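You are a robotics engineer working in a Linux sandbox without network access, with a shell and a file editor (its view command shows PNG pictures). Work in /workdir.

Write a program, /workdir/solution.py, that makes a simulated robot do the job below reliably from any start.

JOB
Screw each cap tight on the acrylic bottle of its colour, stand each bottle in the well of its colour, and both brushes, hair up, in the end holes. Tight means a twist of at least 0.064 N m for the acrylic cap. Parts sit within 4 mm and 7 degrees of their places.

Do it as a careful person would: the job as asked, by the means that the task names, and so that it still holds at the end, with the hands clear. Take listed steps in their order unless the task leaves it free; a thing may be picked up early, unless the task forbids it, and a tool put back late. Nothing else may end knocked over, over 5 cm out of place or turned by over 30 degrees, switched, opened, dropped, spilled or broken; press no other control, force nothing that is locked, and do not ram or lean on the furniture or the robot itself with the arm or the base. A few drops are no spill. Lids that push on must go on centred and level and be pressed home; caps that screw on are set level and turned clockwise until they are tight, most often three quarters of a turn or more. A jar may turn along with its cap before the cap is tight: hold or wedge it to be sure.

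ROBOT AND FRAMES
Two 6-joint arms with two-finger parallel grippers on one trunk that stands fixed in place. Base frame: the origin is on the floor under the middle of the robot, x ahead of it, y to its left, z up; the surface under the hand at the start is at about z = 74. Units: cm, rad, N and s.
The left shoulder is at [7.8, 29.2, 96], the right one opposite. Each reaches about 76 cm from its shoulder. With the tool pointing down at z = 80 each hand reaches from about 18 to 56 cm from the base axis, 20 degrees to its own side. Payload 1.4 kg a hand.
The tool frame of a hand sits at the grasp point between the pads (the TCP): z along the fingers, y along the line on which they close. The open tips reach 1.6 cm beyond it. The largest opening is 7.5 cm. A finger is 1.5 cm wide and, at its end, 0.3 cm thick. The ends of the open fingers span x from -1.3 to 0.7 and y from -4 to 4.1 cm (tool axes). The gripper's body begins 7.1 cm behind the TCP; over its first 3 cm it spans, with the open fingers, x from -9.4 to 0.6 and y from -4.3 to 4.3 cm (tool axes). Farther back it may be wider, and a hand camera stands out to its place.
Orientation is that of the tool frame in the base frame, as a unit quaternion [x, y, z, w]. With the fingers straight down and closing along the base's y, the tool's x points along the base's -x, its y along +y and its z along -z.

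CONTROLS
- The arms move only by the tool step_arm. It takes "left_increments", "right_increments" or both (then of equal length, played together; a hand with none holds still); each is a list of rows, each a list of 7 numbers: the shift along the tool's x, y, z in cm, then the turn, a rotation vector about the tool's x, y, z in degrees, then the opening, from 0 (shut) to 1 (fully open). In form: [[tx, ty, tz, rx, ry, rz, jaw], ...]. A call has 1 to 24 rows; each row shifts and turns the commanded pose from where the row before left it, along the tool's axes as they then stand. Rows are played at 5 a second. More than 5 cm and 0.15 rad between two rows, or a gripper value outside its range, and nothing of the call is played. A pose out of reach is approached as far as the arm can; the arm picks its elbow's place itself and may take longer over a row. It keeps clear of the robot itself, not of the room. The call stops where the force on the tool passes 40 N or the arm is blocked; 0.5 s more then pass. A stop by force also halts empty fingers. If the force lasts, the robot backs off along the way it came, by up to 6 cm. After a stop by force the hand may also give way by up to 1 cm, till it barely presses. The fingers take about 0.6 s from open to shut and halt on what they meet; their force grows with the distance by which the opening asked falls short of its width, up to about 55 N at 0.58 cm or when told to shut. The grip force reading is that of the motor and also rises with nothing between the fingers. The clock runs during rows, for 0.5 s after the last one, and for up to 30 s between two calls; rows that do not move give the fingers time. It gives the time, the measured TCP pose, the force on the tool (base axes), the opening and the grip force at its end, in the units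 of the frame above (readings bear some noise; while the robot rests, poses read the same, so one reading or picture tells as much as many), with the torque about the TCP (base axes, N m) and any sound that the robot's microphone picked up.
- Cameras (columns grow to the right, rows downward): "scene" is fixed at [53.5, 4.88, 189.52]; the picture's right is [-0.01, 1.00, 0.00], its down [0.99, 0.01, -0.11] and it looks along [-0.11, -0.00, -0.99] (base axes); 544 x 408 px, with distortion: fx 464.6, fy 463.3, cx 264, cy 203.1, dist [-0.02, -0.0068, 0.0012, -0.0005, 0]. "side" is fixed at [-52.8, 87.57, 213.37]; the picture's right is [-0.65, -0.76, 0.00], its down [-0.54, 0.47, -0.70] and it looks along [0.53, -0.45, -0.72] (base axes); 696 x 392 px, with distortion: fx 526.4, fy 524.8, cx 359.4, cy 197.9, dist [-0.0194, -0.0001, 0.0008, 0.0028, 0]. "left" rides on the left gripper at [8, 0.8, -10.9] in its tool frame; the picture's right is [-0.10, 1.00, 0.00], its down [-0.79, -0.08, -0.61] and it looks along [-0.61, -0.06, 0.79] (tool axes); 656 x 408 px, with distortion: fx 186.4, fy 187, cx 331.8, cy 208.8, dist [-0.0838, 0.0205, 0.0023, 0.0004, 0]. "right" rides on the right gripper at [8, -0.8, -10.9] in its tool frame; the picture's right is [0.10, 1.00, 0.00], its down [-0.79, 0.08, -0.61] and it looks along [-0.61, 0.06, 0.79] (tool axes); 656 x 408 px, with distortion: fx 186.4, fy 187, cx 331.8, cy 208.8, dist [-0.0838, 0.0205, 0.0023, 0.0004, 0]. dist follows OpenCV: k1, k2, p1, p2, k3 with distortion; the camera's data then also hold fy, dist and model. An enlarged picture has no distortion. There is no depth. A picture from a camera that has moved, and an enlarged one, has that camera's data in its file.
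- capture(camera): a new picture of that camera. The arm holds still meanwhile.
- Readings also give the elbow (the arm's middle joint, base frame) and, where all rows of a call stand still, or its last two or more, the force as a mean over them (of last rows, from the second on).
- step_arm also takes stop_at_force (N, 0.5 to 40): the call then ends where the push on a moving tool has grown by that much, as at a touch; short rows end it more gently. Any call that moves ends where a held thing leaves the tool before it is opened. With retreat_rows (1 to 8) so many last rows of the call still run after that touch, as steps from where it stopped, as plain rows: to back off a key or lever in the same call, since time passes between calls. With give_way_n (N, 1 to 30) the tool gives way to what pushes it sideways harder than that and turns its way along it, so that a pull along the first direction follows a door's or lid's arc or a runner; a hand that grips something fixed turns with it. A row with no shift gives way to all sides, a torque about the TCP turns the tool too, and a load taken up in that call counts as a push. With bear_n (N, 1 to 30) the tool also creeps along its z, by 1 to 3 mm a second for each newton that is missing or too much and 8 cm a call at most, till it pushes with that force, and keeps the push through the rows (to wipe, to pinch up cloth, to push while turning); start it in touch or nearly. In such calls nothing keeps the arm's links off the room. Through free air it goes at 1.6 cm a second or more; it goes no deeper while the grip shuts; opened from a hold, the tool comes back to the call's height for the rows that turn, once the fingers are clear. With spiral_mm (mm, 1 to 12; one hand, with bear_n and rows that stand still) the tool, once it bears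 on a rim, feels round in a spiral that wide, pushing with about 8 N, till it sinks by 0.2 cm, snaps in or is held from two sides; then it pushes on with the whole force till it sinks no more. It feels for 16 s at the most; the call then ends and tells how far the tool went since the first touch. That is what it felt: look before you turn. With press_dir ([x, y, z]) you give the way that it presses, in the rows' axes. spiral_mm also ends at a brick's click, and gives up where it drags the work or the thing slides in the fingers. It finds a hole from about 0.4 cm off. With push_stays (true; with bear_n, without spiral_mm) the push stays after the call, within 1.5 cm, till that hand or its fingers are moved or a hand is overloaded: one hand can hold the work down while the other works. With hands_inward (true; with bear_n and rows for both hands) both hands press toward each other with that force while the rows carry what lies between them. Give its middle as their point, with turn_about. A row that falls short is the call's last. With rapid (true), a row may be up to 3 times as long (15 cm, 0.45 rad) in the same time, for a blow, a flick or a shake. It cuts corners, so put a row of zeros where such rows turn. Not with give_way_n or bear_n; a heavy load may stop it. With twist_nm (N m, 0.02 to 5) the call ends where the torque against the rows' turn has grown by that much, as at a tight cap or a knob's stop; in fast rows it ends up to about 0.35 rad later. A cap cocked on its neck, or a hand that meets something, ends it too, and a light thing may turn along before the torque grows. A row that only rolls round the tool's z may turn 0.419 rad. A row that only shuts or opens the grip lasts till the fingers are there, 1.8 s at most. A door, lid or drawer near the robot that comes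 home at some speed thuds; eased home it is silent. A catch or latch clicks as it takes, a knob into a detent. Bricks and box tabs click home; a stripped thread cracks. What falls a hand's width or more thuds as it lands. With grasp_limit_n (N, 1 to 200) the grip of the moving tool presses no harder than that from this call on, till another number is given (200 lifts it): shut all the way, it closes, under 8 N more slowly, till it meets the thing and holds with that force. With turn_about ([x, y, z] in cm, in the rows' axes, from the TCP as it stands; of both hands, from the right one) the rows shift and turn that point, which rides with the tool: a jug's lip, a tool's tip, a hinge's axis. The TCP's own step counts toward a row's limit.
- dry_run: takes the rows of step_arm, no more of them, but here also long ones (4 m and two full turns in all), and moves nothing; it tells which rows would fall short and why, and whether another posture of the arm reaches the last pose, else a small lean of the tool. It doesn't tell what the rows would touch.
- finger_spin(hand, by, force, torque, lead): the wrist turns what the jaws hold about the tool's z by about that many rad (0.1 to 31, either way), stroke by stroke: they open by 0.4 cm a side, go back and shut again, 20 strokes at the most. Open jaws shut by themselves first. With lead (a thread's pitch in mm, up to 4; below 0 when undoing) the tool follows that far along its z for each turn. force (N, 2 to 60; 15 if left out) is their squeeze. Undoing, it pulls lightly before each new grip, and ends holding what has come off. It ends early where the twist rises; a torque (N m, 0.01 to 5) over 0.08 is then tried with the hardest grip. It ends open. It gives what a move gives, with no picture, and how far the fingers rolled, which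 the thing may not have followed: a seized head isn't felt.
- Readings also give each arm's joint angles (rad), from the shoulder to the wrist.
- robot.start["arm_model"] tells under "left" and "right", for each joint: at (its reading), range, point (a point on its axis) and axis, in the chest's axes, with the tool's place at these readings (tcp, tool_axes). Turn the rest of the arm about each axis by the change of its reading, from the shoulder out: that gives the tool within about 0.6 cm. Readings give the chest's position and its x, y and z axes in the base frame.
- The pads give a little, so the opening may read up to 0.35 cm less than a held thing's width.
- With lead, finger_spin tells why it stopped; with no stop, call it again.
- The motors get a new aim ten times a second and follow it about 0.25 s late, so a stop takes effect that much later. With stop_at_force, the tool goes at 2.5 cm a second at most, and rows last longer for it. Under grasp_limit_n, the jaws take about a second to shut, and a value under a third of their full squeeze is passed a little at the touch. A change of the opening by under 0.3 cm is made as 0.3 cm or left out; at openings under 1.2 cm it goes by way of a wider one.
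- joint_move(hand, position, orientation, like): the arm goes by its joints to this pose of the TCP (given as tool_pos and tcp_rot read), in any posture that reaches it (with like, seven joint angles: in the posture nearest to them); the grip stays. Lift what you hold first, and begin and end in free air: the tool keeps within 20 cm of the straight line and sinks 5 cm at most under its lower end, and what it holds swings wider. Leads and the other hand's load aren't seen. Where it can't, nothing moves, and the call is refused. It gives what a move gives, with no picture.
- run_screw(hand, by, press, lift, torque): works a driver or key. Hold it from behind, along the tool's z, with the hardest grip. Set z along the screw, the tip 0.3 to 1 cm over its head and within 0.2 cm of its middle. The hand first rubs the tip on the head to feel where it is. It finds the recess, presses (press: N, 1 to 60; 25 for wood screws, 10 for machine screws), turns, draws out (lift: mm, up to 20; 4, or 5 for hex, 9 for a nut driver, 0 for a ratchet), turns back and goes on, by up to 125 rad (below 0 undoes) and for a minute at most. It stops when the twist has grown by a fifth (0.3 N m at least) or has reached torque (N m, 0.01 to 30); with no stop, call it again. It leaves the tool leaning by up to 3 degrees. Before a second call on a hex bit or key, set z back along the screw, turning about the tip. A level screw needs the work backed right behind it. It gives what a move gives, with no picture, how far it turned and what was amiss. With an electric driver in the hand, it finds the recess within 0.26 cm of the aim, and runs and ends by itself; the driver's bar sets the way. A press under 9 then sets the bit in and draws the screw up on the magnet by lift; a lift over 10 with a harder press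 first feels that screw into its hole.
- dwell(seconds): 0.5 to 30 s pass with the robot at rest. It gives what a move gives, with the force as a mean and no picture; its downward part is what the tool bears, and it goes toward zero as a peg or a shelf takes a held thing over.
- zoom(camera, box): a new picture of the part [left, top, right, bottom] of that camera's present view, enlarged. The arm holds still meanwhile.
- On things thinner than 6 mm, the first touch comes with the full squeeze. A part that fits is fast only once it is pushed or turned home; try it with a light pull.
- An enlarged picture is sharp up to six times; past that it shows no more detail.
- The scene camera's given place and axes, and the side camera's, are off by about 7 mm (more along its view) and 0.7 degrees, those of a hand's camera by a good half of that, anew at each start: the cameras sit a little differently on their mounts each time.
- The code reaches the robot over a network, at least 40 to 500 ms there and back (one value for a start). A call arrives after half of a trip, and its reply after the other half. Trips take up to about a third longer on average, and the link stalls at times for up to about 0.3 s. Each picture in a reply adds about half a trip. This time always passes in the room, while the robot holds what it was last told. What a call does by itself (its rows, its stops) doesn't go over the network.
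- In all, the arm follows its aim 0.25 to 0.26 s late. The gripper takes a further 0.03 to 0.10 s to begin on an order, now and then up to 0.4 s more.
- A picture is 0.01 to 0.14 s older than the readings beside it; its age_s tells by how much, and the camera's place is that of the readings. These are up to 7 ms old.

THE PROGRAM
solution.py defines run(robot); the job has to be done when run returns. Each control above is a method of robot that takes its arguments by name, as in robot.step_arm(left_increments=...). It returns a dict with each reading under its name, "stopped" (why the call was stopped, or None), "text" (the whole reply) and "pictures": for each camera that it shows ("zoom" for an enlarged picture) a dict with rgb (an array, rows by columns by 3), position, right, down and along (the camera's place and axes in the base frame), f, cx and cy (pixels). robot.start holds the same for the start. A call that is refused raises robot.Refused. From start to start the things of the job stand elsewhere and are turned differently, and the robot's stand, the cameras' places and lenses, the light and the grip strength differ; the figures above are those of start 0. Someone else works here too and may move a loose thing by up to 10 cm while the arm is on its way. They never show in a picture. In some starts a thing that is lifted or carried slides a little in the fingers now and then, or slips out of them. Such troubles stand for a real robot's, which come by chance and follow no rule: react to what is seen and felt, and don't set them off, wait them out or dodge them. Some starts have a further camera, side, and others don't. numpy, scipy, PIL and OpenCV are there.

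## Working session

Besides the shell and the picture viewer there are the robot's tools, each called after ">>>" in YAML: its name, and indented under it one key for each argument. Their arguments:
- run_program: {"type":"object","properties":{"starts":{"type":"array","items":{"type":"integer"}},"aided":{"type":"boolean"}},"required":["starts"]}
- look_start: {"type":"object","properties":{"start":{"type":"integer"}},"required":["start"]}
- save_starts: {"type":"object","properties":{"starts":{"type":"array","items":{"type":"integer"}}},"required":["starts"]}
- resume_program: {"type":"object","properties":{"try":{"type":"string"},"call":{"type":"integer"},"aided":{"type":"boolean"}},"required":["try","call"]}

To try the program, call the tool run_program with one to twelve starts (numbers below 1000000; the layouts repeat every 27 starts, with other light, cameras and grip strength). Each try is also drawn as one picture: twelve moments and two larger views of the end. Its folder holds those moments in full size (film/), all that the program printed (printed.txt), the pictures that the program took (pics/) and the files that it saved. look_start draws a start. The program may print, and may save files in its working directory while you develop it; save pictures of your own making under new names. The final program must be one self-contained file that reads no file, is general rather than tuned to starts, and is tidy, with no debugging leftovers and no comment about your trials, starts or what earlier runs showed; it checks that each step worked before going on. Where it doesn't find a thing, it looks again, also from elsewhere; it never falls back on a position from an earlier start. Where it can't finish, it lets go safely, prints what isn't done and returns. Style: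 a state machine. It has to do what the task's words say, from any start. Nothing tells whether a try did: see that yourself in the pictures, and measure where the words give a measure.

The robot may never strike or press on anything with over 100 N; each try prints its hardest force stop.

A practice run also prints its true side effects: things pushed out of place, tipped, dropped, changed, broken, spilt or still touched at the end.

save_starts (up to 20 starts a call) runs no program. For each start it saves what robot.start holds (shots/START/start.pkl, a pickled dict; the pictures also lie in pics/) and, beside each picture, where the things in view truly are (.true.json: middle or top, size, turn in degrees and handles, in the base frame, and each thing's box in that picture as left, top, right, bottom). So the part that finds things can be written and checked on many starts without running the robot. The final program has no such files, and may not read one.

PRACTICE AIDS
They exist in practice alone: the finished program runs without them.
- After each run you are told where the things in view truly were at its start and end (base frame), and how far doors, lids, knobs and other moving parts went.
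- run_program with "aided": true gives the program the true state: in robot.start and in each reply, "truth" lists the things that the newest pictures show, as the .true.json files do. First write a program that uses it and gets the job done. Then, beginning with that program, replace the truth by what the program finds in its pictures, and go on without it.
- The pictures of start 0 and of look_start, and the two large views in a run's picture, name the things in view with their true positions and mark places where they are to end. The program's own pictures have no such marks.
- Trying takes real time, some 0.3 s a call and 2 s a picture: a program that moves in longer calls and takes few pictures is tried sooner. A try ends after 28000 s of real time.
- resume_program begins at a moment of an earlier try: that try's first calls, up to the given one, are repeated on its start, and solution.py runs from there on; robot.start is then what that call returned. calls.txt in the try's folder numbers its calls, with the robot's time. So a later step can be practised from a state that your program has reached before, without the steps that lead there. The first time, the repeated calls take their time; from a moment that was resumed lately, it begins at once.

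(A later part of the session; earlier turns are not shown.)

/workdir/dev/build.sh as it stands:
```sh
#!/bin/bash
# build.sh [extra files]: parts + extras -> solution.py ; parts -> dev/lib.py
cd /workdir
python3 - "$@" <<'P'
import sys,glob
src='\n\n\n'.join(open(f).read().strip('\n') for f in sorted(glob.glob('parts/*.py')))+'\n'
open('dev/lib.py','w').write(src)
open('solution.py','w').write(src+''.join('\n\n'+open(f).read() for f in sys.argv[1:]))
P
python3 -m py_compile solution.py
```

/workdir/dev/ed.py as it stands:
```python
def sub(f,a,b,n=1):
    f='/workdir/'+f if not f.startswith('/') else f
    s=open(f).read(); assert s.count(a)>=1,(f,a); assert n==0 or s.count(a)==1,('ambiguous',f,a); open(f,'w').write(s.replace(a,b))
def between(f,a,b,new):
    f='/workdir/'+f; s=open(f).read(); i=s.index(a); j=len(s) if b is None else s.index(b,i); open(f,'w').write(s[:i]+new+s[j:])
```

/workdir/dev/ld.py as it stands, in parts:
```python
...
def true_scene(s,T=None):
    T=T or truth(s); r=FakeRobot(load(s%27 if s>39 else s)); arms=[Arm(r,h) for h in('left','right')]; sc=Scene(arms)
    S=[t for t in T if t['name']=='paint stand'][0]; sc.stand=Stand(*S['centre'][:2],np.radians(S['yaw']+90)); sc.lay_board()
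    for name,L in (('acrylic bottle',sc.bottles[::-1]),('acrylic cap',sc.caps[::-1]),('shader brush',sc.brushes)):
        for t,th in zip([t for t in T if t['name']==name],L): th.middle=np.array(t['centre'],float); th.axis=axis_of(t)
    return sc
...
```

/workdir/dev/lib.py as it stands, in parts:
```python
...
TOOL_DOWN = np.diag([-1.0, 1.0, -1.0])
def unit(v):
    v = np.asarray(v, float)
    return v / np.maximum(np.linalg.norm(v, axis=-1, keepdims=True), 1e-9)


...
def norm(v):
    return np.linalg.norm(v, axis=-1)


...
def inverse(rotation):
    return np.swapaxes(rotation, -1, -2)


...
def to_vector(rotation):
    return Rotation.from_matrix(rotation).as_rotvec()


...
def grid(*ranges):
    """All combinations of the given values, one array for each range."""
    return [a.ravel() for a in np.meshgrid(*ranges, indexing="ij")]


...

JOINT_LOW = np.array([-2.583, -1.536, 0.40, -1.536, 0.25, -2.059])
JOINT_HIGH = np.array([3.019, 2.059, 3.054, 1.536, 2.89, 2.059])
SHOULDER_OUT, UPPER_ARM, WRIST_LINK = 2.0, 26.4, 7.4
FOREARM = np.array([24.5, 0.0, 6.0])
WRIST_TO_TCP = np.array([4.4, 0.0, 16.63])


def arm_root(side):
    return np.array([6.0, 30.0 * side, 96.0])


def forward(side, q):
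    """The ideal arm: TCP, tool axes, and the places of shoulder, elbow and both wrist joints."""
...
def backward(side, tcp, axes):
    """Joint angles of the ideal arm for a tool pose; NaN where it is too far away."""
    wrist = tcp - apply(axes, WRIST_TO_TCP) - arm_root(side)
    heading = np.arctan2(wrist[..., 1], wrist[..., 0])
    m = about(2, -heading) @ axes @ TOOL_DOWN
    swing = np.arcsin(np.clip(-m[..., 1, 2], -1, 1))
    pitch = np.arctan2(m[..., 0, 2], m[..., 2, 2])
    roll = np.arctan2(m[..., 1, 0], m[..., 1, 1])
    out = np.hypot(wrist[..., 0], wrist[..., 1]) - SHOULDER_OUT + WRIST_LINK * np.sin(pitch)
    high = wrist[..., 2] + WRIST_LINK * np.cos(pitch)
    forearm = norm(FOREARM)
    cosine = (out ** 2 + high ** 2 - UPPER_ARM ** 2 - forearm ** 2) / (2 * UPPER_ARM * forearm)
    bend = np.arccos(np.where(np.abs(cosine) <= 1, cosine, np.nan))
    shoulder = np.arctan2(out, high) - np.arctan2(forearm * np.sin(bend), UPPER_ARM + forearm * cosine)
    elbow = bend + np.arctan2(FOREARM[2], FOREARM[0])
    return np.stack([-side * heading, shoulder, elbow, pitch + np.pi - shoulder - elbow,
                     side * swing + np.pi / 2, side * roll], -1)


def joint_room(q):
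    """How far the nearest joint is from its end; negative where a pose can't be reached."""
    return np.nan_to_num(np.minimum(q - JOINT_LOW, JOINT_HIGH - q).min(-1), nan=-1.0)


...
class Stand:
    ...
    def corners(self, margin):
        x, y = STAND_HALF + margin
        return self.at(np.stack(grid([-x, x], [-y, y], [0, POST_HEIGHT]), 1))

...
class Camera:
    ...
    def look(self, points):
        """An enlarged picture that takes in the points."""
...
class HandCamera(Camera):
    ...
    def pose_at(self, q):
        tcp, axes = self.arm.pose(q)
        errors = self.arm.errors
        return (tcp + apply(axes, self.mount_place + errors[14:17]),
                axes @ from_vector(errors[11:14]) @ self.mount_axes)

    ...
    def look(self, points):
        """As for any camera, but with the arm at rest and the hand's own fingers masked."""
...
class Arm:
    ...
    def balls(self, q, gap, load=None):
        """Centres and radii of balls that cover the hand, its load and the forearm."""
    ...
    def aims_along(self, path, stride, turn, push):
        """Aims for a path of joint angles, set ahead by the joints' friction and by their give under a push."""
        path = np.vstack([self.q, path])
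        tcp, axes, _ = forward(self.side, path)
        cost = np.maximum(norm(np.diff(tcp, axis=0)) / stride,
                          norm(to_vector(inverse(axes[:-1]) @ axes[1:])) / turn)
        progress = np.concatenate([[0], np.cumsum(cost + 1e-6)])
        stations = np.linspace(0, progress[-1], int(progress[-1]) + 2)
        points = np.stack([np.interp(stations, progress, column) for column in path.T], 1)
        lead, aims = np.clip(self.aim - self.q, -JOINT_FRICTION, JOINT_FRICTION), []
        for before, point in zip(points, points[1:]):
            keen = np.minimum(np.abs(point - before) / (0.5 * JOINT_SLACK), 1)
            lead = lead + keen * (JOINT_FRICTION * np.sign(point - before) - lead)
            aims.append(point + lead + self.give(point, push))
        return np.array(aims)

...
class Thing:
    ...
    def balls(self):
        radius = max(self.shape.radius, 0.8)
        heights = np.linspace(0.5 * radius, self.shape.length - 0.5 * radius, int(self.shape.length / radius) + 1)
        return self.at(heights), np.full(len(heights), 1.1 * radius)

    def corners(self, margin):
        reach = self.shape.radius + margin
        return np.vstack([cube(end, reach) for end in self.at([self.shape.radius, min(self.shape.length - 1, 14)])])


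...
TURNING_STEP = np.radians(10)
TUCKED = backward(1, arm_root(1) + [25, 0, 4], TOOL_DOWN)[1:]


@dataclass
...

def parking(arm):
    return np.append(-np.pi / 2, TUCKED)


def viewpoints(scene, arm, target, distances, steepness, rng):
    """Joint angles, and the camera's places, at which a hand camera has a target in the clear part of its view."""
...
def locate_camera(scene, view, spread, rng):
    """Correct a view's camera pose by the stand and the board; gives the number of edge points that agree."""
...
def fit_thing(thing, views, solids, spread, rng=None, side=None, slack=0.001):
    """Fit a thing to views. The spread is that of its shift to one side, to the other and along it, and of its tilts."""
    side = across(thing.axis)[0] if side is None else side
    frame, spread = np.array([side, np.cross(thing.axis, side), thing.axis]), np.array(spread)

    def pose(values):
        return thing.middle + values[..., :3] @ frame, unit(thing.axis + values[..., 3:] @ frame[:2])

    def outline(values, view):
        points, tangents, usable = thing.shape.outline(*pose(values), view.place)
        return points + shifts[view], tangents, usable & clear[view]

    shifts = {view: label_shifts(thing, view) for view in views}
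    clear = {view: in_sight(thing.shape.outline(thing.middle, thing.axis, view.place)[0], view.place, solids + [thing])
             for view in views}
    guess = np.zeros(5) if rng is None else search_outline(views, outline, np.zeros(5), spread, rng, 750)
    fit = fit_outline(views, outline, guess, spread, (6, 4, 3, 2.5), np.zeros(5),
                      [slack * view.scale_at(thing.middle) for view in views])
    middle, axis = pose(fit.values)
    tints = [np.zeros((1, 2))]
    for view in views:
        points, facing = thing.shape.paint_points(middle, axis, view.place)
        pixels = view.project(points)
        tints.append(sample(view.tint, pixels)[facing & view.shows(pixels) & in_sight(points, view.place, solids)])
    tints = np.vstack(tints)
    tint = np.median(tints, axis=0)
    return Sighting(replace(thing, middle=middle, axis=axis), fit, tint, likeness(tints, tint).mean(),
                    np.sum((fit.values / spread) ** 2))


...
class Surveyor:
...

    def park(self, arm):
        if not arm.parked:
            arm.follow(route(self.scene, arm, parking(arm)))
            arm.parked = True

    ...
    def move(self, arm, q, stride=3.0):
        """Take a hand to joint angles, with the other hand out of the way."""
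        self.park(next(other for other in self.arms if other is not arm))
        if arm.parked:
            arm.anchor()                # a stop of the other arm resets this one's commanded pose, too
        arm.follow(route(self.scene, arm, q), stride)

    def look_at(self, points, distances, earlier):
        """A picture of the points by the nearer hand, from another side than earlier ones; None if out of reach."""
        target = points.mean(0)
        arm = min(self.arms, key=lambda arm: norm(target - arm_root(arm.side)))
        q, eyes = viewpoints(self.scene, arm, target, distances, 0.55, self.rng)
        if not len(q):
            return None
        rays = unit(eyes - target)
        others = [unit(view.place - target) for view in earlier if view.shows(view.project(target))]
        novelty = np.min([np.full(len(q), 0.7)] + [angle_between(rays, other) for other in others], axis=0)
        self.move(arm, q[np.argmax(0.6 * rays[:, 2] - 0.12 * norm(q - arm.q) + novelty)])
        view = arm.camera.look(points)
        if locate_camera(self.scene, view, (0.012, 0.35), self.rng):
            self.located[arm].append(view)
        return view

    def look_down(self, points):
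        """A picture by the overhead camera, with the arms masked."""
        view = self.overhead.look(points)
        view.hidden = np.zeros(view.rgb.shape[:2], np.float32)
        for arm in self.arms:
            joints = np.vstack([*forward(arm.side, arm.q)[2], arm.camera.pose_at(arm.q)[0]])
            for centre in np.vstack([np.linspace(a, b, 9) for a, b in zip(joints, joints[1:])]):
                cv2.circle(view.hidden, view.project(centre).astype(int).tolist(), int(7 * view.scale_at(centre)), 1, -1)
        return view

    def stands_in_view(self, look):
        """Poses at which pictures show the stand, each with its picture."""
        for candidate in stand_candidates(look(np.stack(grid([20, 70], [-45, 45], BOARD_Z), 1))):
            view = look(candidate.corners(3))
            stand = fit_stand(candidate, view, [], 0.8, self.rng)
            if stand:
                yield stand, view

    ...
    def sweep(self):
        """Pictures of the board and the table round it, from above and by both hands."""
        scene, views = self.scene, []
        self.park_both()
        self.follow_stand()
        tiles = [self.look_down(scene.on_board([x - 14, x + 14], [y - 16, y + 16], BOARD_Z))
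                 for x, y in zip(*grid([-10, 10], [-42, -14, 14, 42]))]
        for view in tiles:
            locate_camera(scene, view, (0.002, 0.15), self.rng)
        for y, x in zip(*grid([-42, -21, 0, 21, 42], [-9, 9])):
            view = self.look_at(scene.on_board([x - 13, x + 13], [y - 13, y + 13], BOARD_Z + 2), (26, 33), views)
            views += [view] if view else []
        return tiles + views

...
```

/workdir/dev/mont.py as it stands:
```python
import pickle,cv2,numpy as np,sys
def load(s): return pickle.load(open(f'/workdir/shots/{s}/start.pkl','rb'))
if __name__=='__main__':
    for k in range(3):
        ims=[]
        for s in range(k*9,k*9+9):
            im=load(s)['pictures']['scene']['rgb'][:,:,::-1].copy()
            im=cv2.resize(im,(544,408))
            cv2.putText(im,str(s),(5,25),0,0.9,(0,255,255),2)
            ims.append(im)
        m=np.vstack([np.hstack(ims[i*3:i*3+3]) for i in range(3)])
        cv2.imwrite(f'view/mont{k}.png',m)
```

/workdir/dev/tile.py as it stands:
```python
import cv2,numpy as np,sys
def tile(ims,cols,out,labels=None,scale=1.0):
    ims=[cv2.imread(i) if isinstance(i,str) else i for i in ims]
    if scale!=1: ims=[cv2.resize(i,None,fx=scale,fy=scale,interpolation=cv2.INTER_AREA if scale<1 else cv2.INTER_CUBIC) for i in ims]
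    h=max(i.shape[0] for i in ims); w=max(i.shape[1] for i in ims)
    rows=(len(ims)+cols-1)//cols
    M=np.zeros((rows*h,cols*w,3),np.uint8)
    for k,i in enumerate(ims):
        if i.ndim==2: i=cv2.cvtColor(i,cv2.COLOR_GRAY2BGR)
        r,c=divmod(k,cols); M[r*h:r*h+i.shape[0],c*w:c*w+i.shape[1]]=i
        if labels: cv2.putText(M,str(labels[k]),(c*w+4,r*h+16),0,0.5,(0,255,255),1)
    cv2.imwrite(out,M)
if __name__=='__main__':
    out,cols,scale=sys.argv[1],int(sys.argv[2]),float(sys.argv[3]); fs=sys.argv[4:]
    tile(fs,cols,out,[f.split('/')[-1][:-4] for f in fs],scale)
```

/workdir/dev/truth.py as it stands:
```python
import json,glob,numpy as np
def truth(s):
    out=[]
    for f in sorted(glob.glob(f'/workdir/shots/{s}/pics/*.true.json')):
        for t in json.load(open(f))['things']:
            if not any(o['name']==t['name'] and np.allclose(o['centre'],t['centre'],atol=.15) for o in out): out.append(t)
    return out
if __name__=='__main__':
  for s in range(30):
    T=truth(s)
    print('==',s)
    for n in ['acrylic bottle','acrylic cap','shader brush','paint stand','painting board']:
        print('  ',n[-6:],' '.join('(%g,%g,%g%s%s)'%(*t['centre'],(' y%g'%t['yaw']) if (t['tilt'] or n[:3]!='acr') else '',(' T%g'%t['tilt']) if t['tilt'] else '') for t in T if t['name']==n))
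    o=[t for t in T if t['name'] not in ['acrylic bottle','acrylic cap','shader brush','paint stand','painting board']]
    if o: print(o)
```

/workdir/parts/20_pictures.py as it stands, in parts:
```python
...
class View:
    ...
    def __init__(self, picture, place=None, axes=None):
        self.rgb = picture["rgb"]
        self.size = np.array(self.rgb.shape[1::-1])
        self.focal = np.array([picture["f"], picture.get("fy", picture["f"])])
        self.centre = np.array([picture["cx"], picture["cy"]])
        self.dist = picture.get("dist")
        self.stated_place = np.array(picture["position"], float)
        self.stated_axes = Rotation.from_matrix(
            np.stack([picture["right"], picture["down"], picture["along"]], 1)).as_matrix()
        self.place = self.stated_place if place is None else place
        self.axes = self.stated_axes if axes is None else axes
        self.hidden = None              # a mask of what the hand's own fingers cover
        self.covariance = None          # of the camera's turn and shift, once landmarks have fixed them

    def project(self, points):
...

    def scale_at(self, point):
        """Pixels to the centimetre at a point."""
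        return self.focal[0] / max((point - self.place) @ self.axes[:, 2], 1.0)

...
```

```bash
cd /workdir; cat dev/ed.py dev/plan_all.sh dev/t_plan.py dev/t_rec.py
```

```text
def sub(f,a,b,n=1):
    f='/workdir/'+f if not f.startswith('/') else f
    s=open(f).read(); assert s.count(a)>=1,(f,a); assert n==0 or s.count(a)==1,('ambiguous',f,a); open(f,'w').write(s.replace(a,b))
def between(f,a,b,new):
    f='/workdir/'+f; s=open(f).read(); i=s.index(a); j=len(s) if b is None else s.index(b,i); open(f,'w').write(s[:i]+new+s[j:])
cd /workdir; dev/build.sh; (python3 dev/t_plan.py $(seq 0 13) > /tmp/plan1.txt & python3 dev/t_plan.py $(seq 14 26) > /tmp/plan2.txt; wait); cat /tmp/plan1.txt /tmp/plan2.txt > /tmp/plan.txt; grep -c cost /tmp/plan.txt; awk '/==/{s=$3} /NONE|make room|LYING|TROUBLE/{print s,$0} /time/{t=t" "$2"/"$4} END{print t}' /tmp/plan.txt | uniq
import sys,time; sys.path.insert(0,'/workdir/dev')
from ld import *
def prep(s):
    sc=true_scene(s)
    for c in sc.caps:
        if c.tilt()>0.05:
            l=(c.middle-sc.board.centre)@sc.board.axes
            out=sc.board.axes@([np.sign(l[0]),0,0] if BOARD_HALF[0]-abs(l[0])<BOARD_HALF[1]-abs(l[1]) else [0,np.sign(l[1]),0])
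            t=c.tilt(); c.axis=np.cos(t)*UP+np.sin(t)*out
    sc.lay_rests()
    for a in sc.arms: a.q=parking(a); a.parked=True
    return sc
def desc(t):
    tcp,ax=t.arm.pose(t.pick)
    return '%s%s %s cost %.2f lean %.0f th %.0f from %s -> %s %s%s'%(t.thing.shape.name,t.thing.paint,t.arm.name[0],t.cost,np.degrees(np.arccos(-ax[2,2])),-np.degrees(np.arctan2(t.held.axis[0],-t.held.axis[2])),t.thing.middle,t.goal.at(0),'LYING' if t.goal.tilt()>1 else '','ONTO' if t.onto else '')
_mr=lib.make_room
def mr(*a):
    r=_mr(*a); print('     make room',r is not None,[str(t) for t in a[2]]); return r
lib.make_room=mr
def dry(t,sc):
    """the routes that the transfer needs"""
    a=t.arm; w=object.__new__(Worker); w.scene=sc
    def go(q):
        route(sc,a,q); a.q=q
    tcp,axes=a.pose(t.pick); q=a.joints(tcp-BACK_OFF*axes[:,2],axes)
    way=rise(a,q,CEILING)
    if way is None: raise Trouble('no way down')
    go(way[-1]); a.opening=a.gap=t.width+JAW_ROOM; go(q); a.q=t.pick; a.opening=0; a.gap=t.width; a.load=t.held
    with sc.hiding([t.thing]):
        goal,q=handiest(sc,a,[(t.goal,0)]); tcp,axes=a.pose(q); above=a.joints(tcp+w.hover(goal)*UP,axes)
        way=rise(a,above,CEILING)
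        if way is None: raise Trouble('no way down 2')
        go(way[-1]); go(above)
    a.load=None; a.opening=a.gap=t.width+RELEASE_ROOM; a.q=a.joints(tcp-BACK_OFF*axes[:,2],axes)
    commit(t); go(parking(a))
def commit(t):
    if t.onto: t.onto.update(t.onto.shaped(LOOSE)); t.onto.capping=True; t.thing.middle=None
    else: t.thing.update(t.goal)
def play(sc,limit=60,say=print):
    job=object.__new__(Job); job.scene=sc; n=0
    for it in range(limit):
        st=job.choose()
        if st is State.TIGHTEN:
            b=job.subject; b.update(b.shaped(CAPPED)); b.capping=False
        elif st is State.PICK:
            t=job.transfer; say('    ',desc(t)); n+=1
            try: dry(t,sc)
            except Trouble as e:
                say('     TROUBLE',e); t.thing.failures+=1; a=t.arm; a.load=None; a.q=parking(a); a.opening=a.gap=5
        else: break
    return n,job.undone()
if __name__=='__main__':
  for s in map(int,sys.argv[1:]):
    t0=time.time(); sc=prep(s); print('== start',s,sc.stand.origin,np.degrees(sc.stand.yaw))
    n,u=play(sc)
    for l in u: print('NONE',l)
    print('   time %.1f n %d'%(time.time()-t0,n),flush=True)
import sys; sys.path.insert(0,'/workdir/dev')
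from ld import *
def finger_mask(view):
    (tcp,axes),gap=view.hand
    mask=np.zeros(view.rgb.shape[:2],np.uint8)
    finger=np.array([(x,gap/2+y,z+0.05) for z,back,thick in FINGER for x in (back-0.1,FINGER_FRONT+0.1) for y in (-0.05,thick+0.15)])
    palm=np.stack(grid([-9.6,0.8],[-6,6],[-5.6,-8]),1)
    for part in (finger,finger*[1,-1,1],palm):
        cv2.fillConvexPoly(mask,cv2.convexHull(np.clip(view.project(tcp+part@axes.T),-2e4,2e4).astype(np.int32)),1)
    return mask.astype(np.float32)
_IDX={}
def picfile(run,v):
    if run not in _IDX: _IDX[run]=[(f[:-5]+'.png',json.load(open(f))) for f in sorted(glob.glob('/workdir/runs/%s/pics/*_zoom.json'%run))]
    return min(_IDX[run],key=lambda e:norm(e[1]['position']-v.stated_place)+10*norm(e[1]['along']-v.stated_axes[:,2])+abs(e[1]['f']-v.focal[0])+abs(e[1]['cx']-v.centre[0])+abs(e[1]['cy']-v.centre[1]))[0]
def hydrate(run,v):
    v.rgb=cv2.imread(picfile(run,v))[:,:,::-1].copy(); v.hidden=finger_mask(v) if hasattr(v,'hand') else None
    return v
def records(run): return unpickle('/workdir/runs/%s/rec.pkl'%run)
def show(v,th,solids=(),size=420,dots=True):
    p,t,u=th.shape.outline(th.middle,th.axis,v.place); u=u&in_sight(p,v.place,[th]); p=p+label_shifts(th,v); px,n=project_edges(v,p,t)
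    u=u&v.shows(px,4)&in_sight(p,v.place,solids); off,found=nearest_edges(v.softened,px,n,2.5)
    allp=v.project(p); c=(allp.min(0)+allp.max(0))/2; r=np.ptp(allp,axis=0).max()*.58
    M=np.array([[size/2/r,0,size/2-c[0]*size/2/r],[0,size/2/r,size/2-c[1]*size/2/r]])
    out=cv2.warpAffine(np.clip(v.rgb[:,:,::-1]*1.3,0,255).astype(np.uint8),M,(size,size),flags=cv2.INTER_CUBIC)
    if dots:
      for x,ok in zip(px[u],(found&(np.abs(off)<1.3))[u]): cv2.circle(out,tuple((M@np.append(x,1)).round().astype(int).clip(-999,999)),1 if ok else 2,(0,255,0) if ok else (0,0,255),-1)
    return out
if __name__=='__main__':
    run=sys.argv[1]; R=records(run); ims=[];labs=[]
    for c in map(int,sys.argv[2:]):
        rs=[r for r in R if r['views'][0].call==c and r['slack']<.01]
        for name in sorted({r['thing'].shape.name for r in rs}):
            r=max([r for r in rs if r['thing'].shape.name==name],key=lambda r:r['share']); v=hydrate(run,r['views'][0])
            ims.append(show(v,r['out'],r['solids'])); labs.append('%d %.2f %.0fpx/cm'%(c,r['share'],v.scale_at(r['out'].middle)))
    tile(ims,4,'view/a.png',labs)
```

```bash
cd /workdir; cp -r parts /tmp/parts_023; python3 - <<'E'
import sys; sys.path.insert(0,'dev')
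from ed import *
# A
sub('parts/10_geometry.py',"JOINT_LOW = np.array([-2.583, -1.536, 0.40,","JOINT_LOW = np.array([-2.583, -1.536, 0.60,")
sub('parts/10_geometry.py',"FOREARM = np.array([24.5, 0.0, 6.0])\n","FOREARM = np.array([24.5, 0.0, 6.0])\nELBOW_STRAIGHT = np.arctan2(FOREARM[2], FOREARM[0])\n")
sub('parts/10_geometry.py',"elbow = bend + np.arctan2(FOREARM[2], FOREARM[0])","elbow = bend + ELBOW_STRAIGHT")
sub('parts/40_arm.py',"""        cost = np.maximum(norm(np.diff(tcp, axis=0)) / stride,
                          norm(to_vector(inverse(axes[:-1]) @ axes[1:])) / turn)
""","""        stretch = 1 / np.sin(np.clip(path[:, 2] - ELBOW_STRAIGHT, 0.2, np.pi / 2))     # a straight elbow is slow
        cost = np.max([norm(np.diff(tcp, axis=0)) / stride, norm(to_vector(inverse(axes[:-1]) @ axes[1:])) / turn,
                       np.abs(np.diff(stretch)) / 0.13], axis=0)
""")
# E: masks
sub('parts/20_pictures.py',"""        self.hidden = None              # a mask of what the hand's own fingers cover
""","""        self.hidden = None              # a mask of what the robot covers
""")
sub('parts/20_pictures.py',"""    def scale_at(self, point):""","""    def hide(self, centres, radii):
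        \"\"\"Mask what some balls cover.\"\"\"
        if self.hidden is None:
            self.hidden = np.zeros(self.rgb.shape[:2], np.float32)
        depths = (centres - self.place) @ self.axes[:, 2]
        for centre, radius, depth in zip(centres, np.broadcast_to(radii, len(centres)), depths):
            if depth > 2 * radius:
                size = radius * self.scale_at(centre) * norm(centre - self.place) / depth
                cv2.circle(self.hidden, self.project(centre).astype(int).tolist(), int(size) + 1, 1, -1)

    def scale_at(self, point):""")
between('parts/85_eyes.py',"        view.hidden = np.zeros(view.rgb.shape[:2], np.float32)\n","    def stands_in_view","""        for arm in self.arms:
            joints = np.vstack([*forward(arm.side, arm.q)[2], arm.camera.pose_at(arm.q)[0]])
            view.hide(np.vstack([np.linspace(a, b, 9) for a, b in zip(joints, joints[1:])]), 6.5)
        return view

    def watch(self, arm, points):
        \"\"\"A picture of the points by the other, parked hand, with the working arm masked.\"\"\"
        view = self.other(arm).camera.look(points)
        centres, radii = arm.balls(arm.q, arm.gap)
        view.hide(centres, radii + 0.2)
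        return view

""")
sub('parts/85_eyes.py',"""    def park(self, arm):""","""    def other(self, arm):
        return self.arms[arm is self.arms[0]]

    def park(self, arm):""")
sub('parts/85_eyes.py',"self.park(next(other for other in self.arms if other is not arm))","self.park(self.other(arm))")
sub('parts/85_eyes.py',"""        view = arm.camera.look(points)
        if locate_camera(self.scene, view, (0.012, 0.35), self.rng):
            self.located[arm].append(view)
        return view
""","""        return self.look_from(arm, points)

    def look_from(self, arm, points):
        \"\"\"A picture by a hand's camera, whose pose is corrected by the landmarks in it.\"\"\"
        view = arm.camera.look(points)
        if locate_camera(self.scene, view, (0.012, 0.35), self.rng):
            self.located[arm].append(view)
        return view
""")
sub('parts/85_eyes.py',"""        tiles = [self.look_down(""","""        for arm in self.arms:
            self.look_from(arm, scene.stand.corners(2))
        tiles = [self.look_down(""")
sub('parts/70_planning.py',"""def parking(arm):
    return np.append(-np.pi / 2, TUCKED)


""","")
sub('parts/70_planning.py',"""TUCKED = backward(1, arm_root(1) + [25, 0, 4], TOOL_DOWN)[1:]
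""","""TUCKED = backward(1, arm_root(1) + [25, 0, 4], TOOL_DOWN)[1:]
PARKED = np.array([-1.45, -0.15, 1.55, 1.25, 0.55, -1.72])      # out at the side, with the camera on the board
""")
sub('parts/85_eyes.py',"parking(arm)","PARKED")
sub('dev/t_plan.py',"parking(a)","PARKED",0)
sub('parts/80_finding.py',"""                      [slack * view.scale_at(thing.middle) for view in views])""","""                      np.multiply(slack, [view.scale_at(thing.middle) for view in views]))""")
E
dev/build.sh; grep -n "parking" dev/*.py | grep -v lib.py | head; python3 - <<'E'
import sys; sys.path.insert(0,'/workdir/dev')
from ld import *
sc=true_scene(0)
for a in sc.arms:
    tcp,ax,j=forward(a.side,PARKED); print(a.name,tcp.round(1),[x.round(1) for x in j]); print(ax.round(2))
    p,c=a.camera.pose_at(PARKED); print('cam',p.round(1),c[:,2].round(2),c[:,0].round(2))
    cs,rs=a.balls(PARKED,7.5); print('min|y|',(np.abs(cs[:,1])-rs)[:-6].min(),'max x',(cs[:,0]+rs).max(),'min z',(cs[:,2]-rs).min())
    v=a.camera.full; v.place,v.axes=p,c
    pts=np.stack(grid([25,45,60],[-40,0,40],[78,95]),1)
    for pt,px in zip(pts,v.project(pts)): print(pt,px.round(0),round(6*v.scale_at(pt),1))
    print(v.project(tcp), joint_room(PARKED))
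E
```

```text
left [ 21.6  59.4 115. ] [array([ 6.2, 32. , 96. ]), array([  5.8,  28.1, 122.1]), array([  8.6,  51. , 132.2]), array([  9. ,  54.5, 125.7])]
[[-0.45  0.17  0.88]
 [ 0.59  0.8   0.14]
 [-0.67  0.58 -0.46]]
cam [  8.5  63.3 115.1] [ 0.96 -0.29  0.01] [0.22 0.74 0.64]
min|y| 48.24556426615269 max x 23.880026973816758 min z 111.53103262987567
[ 25 -40  78] [-94. 351.] 24.5
[ 25 -40  95] [-27. 399.] 24.4
[25  0 78] [-28. 248.] 32.9
[25  0 95] [ 47. 313.] 32.8
[25 40 78] [38. 72.] 50.1
[25 40 95] [130. 176.] 49.9
[ 45 -40  78] [ 90. 283.] 17.3
[ 45 -40  95] [119. 317.] 17.2
[45  0 78] [130. 220.] 21.1
[45  0 95] [163. 263.] 21.0
[45 40 78] [193. 119.] 27.0
[45 40 95] [236. 173.] 26.9
[ 60 -40  78] [139. 263.] 14.1
[ 60 -40  95] [162. 292.] 14.1
[60  0 78] [178. 210.] 16.6
[60  0 95] [204. 245.] 16.6
[60 40 78] [237. 131.] 20.0
[60 40 95] [270. 172.] 20.0
[332.13 206.2 ] 0.28600000000000003
right [ 21.6 -59.4 115. ] [array([  6.2, -32. ,  96. ]), array([  5.8, -28.1, 122.1]), array([  8.6, -51. , 132.2]), array([  9. , -54.5, 125.7])]
[[-0.45 -0.17  0.88]
 [-0.59  0.8  -0.14]
 [-0.67 -0.58 -0.46]]
cam [  8.4 -63.2 115.1] [0.96 0.29 0.01] [-0.22  0.74 -0.64]
min|y| 48.24556426615269 max x 23.880026973816758 min z 111.53103262987567
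[ 25 -40  78] [629.  68.] 50.4
[ 25 -40  95] [534. 174.] 50.0
[25  0 78] [696. 246.] 33.0
[25  0 95] [619. 311.] 32.9
[25 40 78] [763. 349.] 24.6
[25 40 95] [694. 397.] 24.5
[ 45 -40  78] [471. 117.] 27.1
[ 45 -40  95] [428. 172.] 26.9
[45  0 78] [535. 218.] 21.1
[45  0 95] [501. 261.] 21.0
[45 40 78] [576. 281.] 17.3
[45 40 95] [546. 316.] 17.3
[ 60 -40  78] [427. 130.] 20.1
[ 60 -40  95] [393. 171.] 20.0
[60  0 78] [487. 208.] 16.6
[60  0 95] [460. 243.] 16.6
[60 40 78] [526. 262.] 14.2
[60 40 95] [503. 291.] 14.1
[330.8 204.6] 0.28600000000000003
```

```bash
cd /workdir; cat > /tmp/opt_park.py <<'E'
import sys; sys.path.insert(0,'/workdir/dev')
from ld import *
sc=true_scene(0); a=sc.arms[0]; rng=np.random.default_rng(0)
pts=np.stack(grid([24,40,60],[-42,-20,0,14],[76,96]),1)
def ev(q):
    p,c=a.camera.pose_at(q)
    loc=np.einsum('npi,nij->npj',pts[None]-p[:,None],c)
    xy=loc[...,:2]/np.maximum(loc[...,2:],.1)
    marg=np.minimum(1.35-np.abs(xy[...,0]),0.85-np.abs(xy[...,1])).min(1)
    cs,rs=a.balls(q,5.0); cs,rs=cs[:,:-14],rs[:-14]
    d=unit(pts[None]-p[:,None]); rel=cs-p[:,None]
    ang=np.arccos(np.clip(np.einsum('npi,nbi->npb',d,unit(rel)),-1,1))-np.arcsin(np.clip(rs/norm(rel),0,1))[:,None]
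    cs,rs=a.balls(q,5.0)
    return marg,ang.min((1,2)),p,(cs[:,:-6,1]-rs[:-6]).min(1),(cs[...,2]-rs).min(1),(cs[...,0]+rs).max(1)
for maxx in (24,30,36):
  best=None; c=PARKED.copy()
  for it,s in enumerate([.8,.5,.3,.2,.1,.05,.03]):
    q=c+s*rng.normal(size=(6000,6)); q=q[joint_room(q)>0.2]
    m,occ,p,miny,minz,mx=ev(q)
    score=np.minimum(m,.15)+np.minimum(occ,.08)*2-0.02*np.maximum(45-miny,0)-0.02*np.maximum(99-minz,0)-0.03*np.maximum(mx-maxx,0)-0.003*norm(p-[42,-5,82])-0.003*np.maximum(p[:,2]-110,0)
    i=score.argmax()
    if best is None or score[i]>best[0]: best=(score[i],m[i],occ[i],p[i].round(1),miny[i],minz[i],mx[i]); c=q[i]
  print(maxx,c.round(2),best,forward(1,c)[0].round(1))
print(ev(PARKED[None]))
E
python3 /tmp/opt_park.py
```

```text
24 [-1.25 -0.12  1.85  1.34  0.82 -1.83] (np.float64(-0.17640304308910307), np.float64(0.1393643624874763), np.float64(-0.010092133567421366), array([ 10.7,  59.4, 105. ]), np.float64(44.82288424648675), np.float64(99.67738287039097), np.float64(26.21097850651597)) [ 22.2  52.8 101.9]
30 [-1.11 -0.13  1.93  1.33  0.6  -1.79] (np.float64(-0.05743405604970972), np.float64(0.15294007497494766), np.float64(0.038798827431722506), array([ 16.4,  55.6, 102.1]), np.float64(41.176727218198224), np.float64(99.0376287253954), np.float64(30.076139425525902)) [ 27.2  47.3 102.2]
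36 [-1.04 -0.01  1.84  1.34  0.56 -1.78] (np.float64(-0.0081557333135443), np.float64(0.14997037532754276), np.float64(0.059849916729728725), array([ 19.8,  56.6, 101.1]), np.float64(42.33921448853748), np.float64(97.9896707476516), np.float64(33.03000526849575)) [ 30.1  47.6 101.9]
(array([-0.84]), array([0.18]), array([[  8.51,  63.27, 115.08]]), array([49.07]), array([111.67]), array([23.66]))
```

View /workdir/start0/pics/000_side.png

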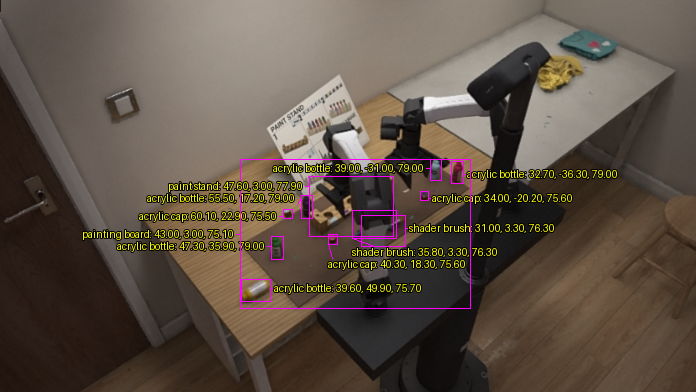

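```bash
cd /workdir; sed -i 's/grid(\[24,40,60\]/grid([27,40,60]/; s/99-minz/105-minz/; s/p\[:,2\]-110/p[:,2]-115/; s/for maxx in (24,30,36)/for maxx in (28,31,34)/' /tmp/opt_park.py; python3 /tmp/opt_park.py
```

```text
28 [-1.12 -0.48  1.97  1.32  0.55 -1.74] (np.float64(-0.1052557154446696), np.float64(0.1489224730313763), np.float64(0.07774586955248133), array([ 14.7,  51.5, 108.5]), np.float64(35.5060265715793), np.float64(105.21746982551225), np.float64(28.515940171205692)) [ 25.8  43.6 108.8]
31 [-1.18 -0.08  1.68  1.34  0.59 -1.84] (np.float64(-0.0008419730303189654), np.float64(0.13423428888923494), np.float64(0.04541034551970144), array([ 16.9,  60.9, 108.4]), np.float64(45.03434887274746), np.float64(105.19257958678386), np.float64(30.80613796452021)) [ 28.1  53.1 108. ]
34 [-1.1  -0.01  1.61  1.33  0.62 -1.78] (np.float64(-0.002595147110578927), np.float64(0.14429700517600375), np.float64(0.03993417631228089), array([ 19.4,  61.4, 108. ]), np.float64(45.571553066490786), np.float64(104.88921499777102), np.float64(33.026632907835655)) [ 30.2  53.2 107.5]
(array([-0.7]), array([0.18]), array([[  8.51,  63.27, 115.08]]), array([49.07]), array([111.67]), array([23.66]))
```

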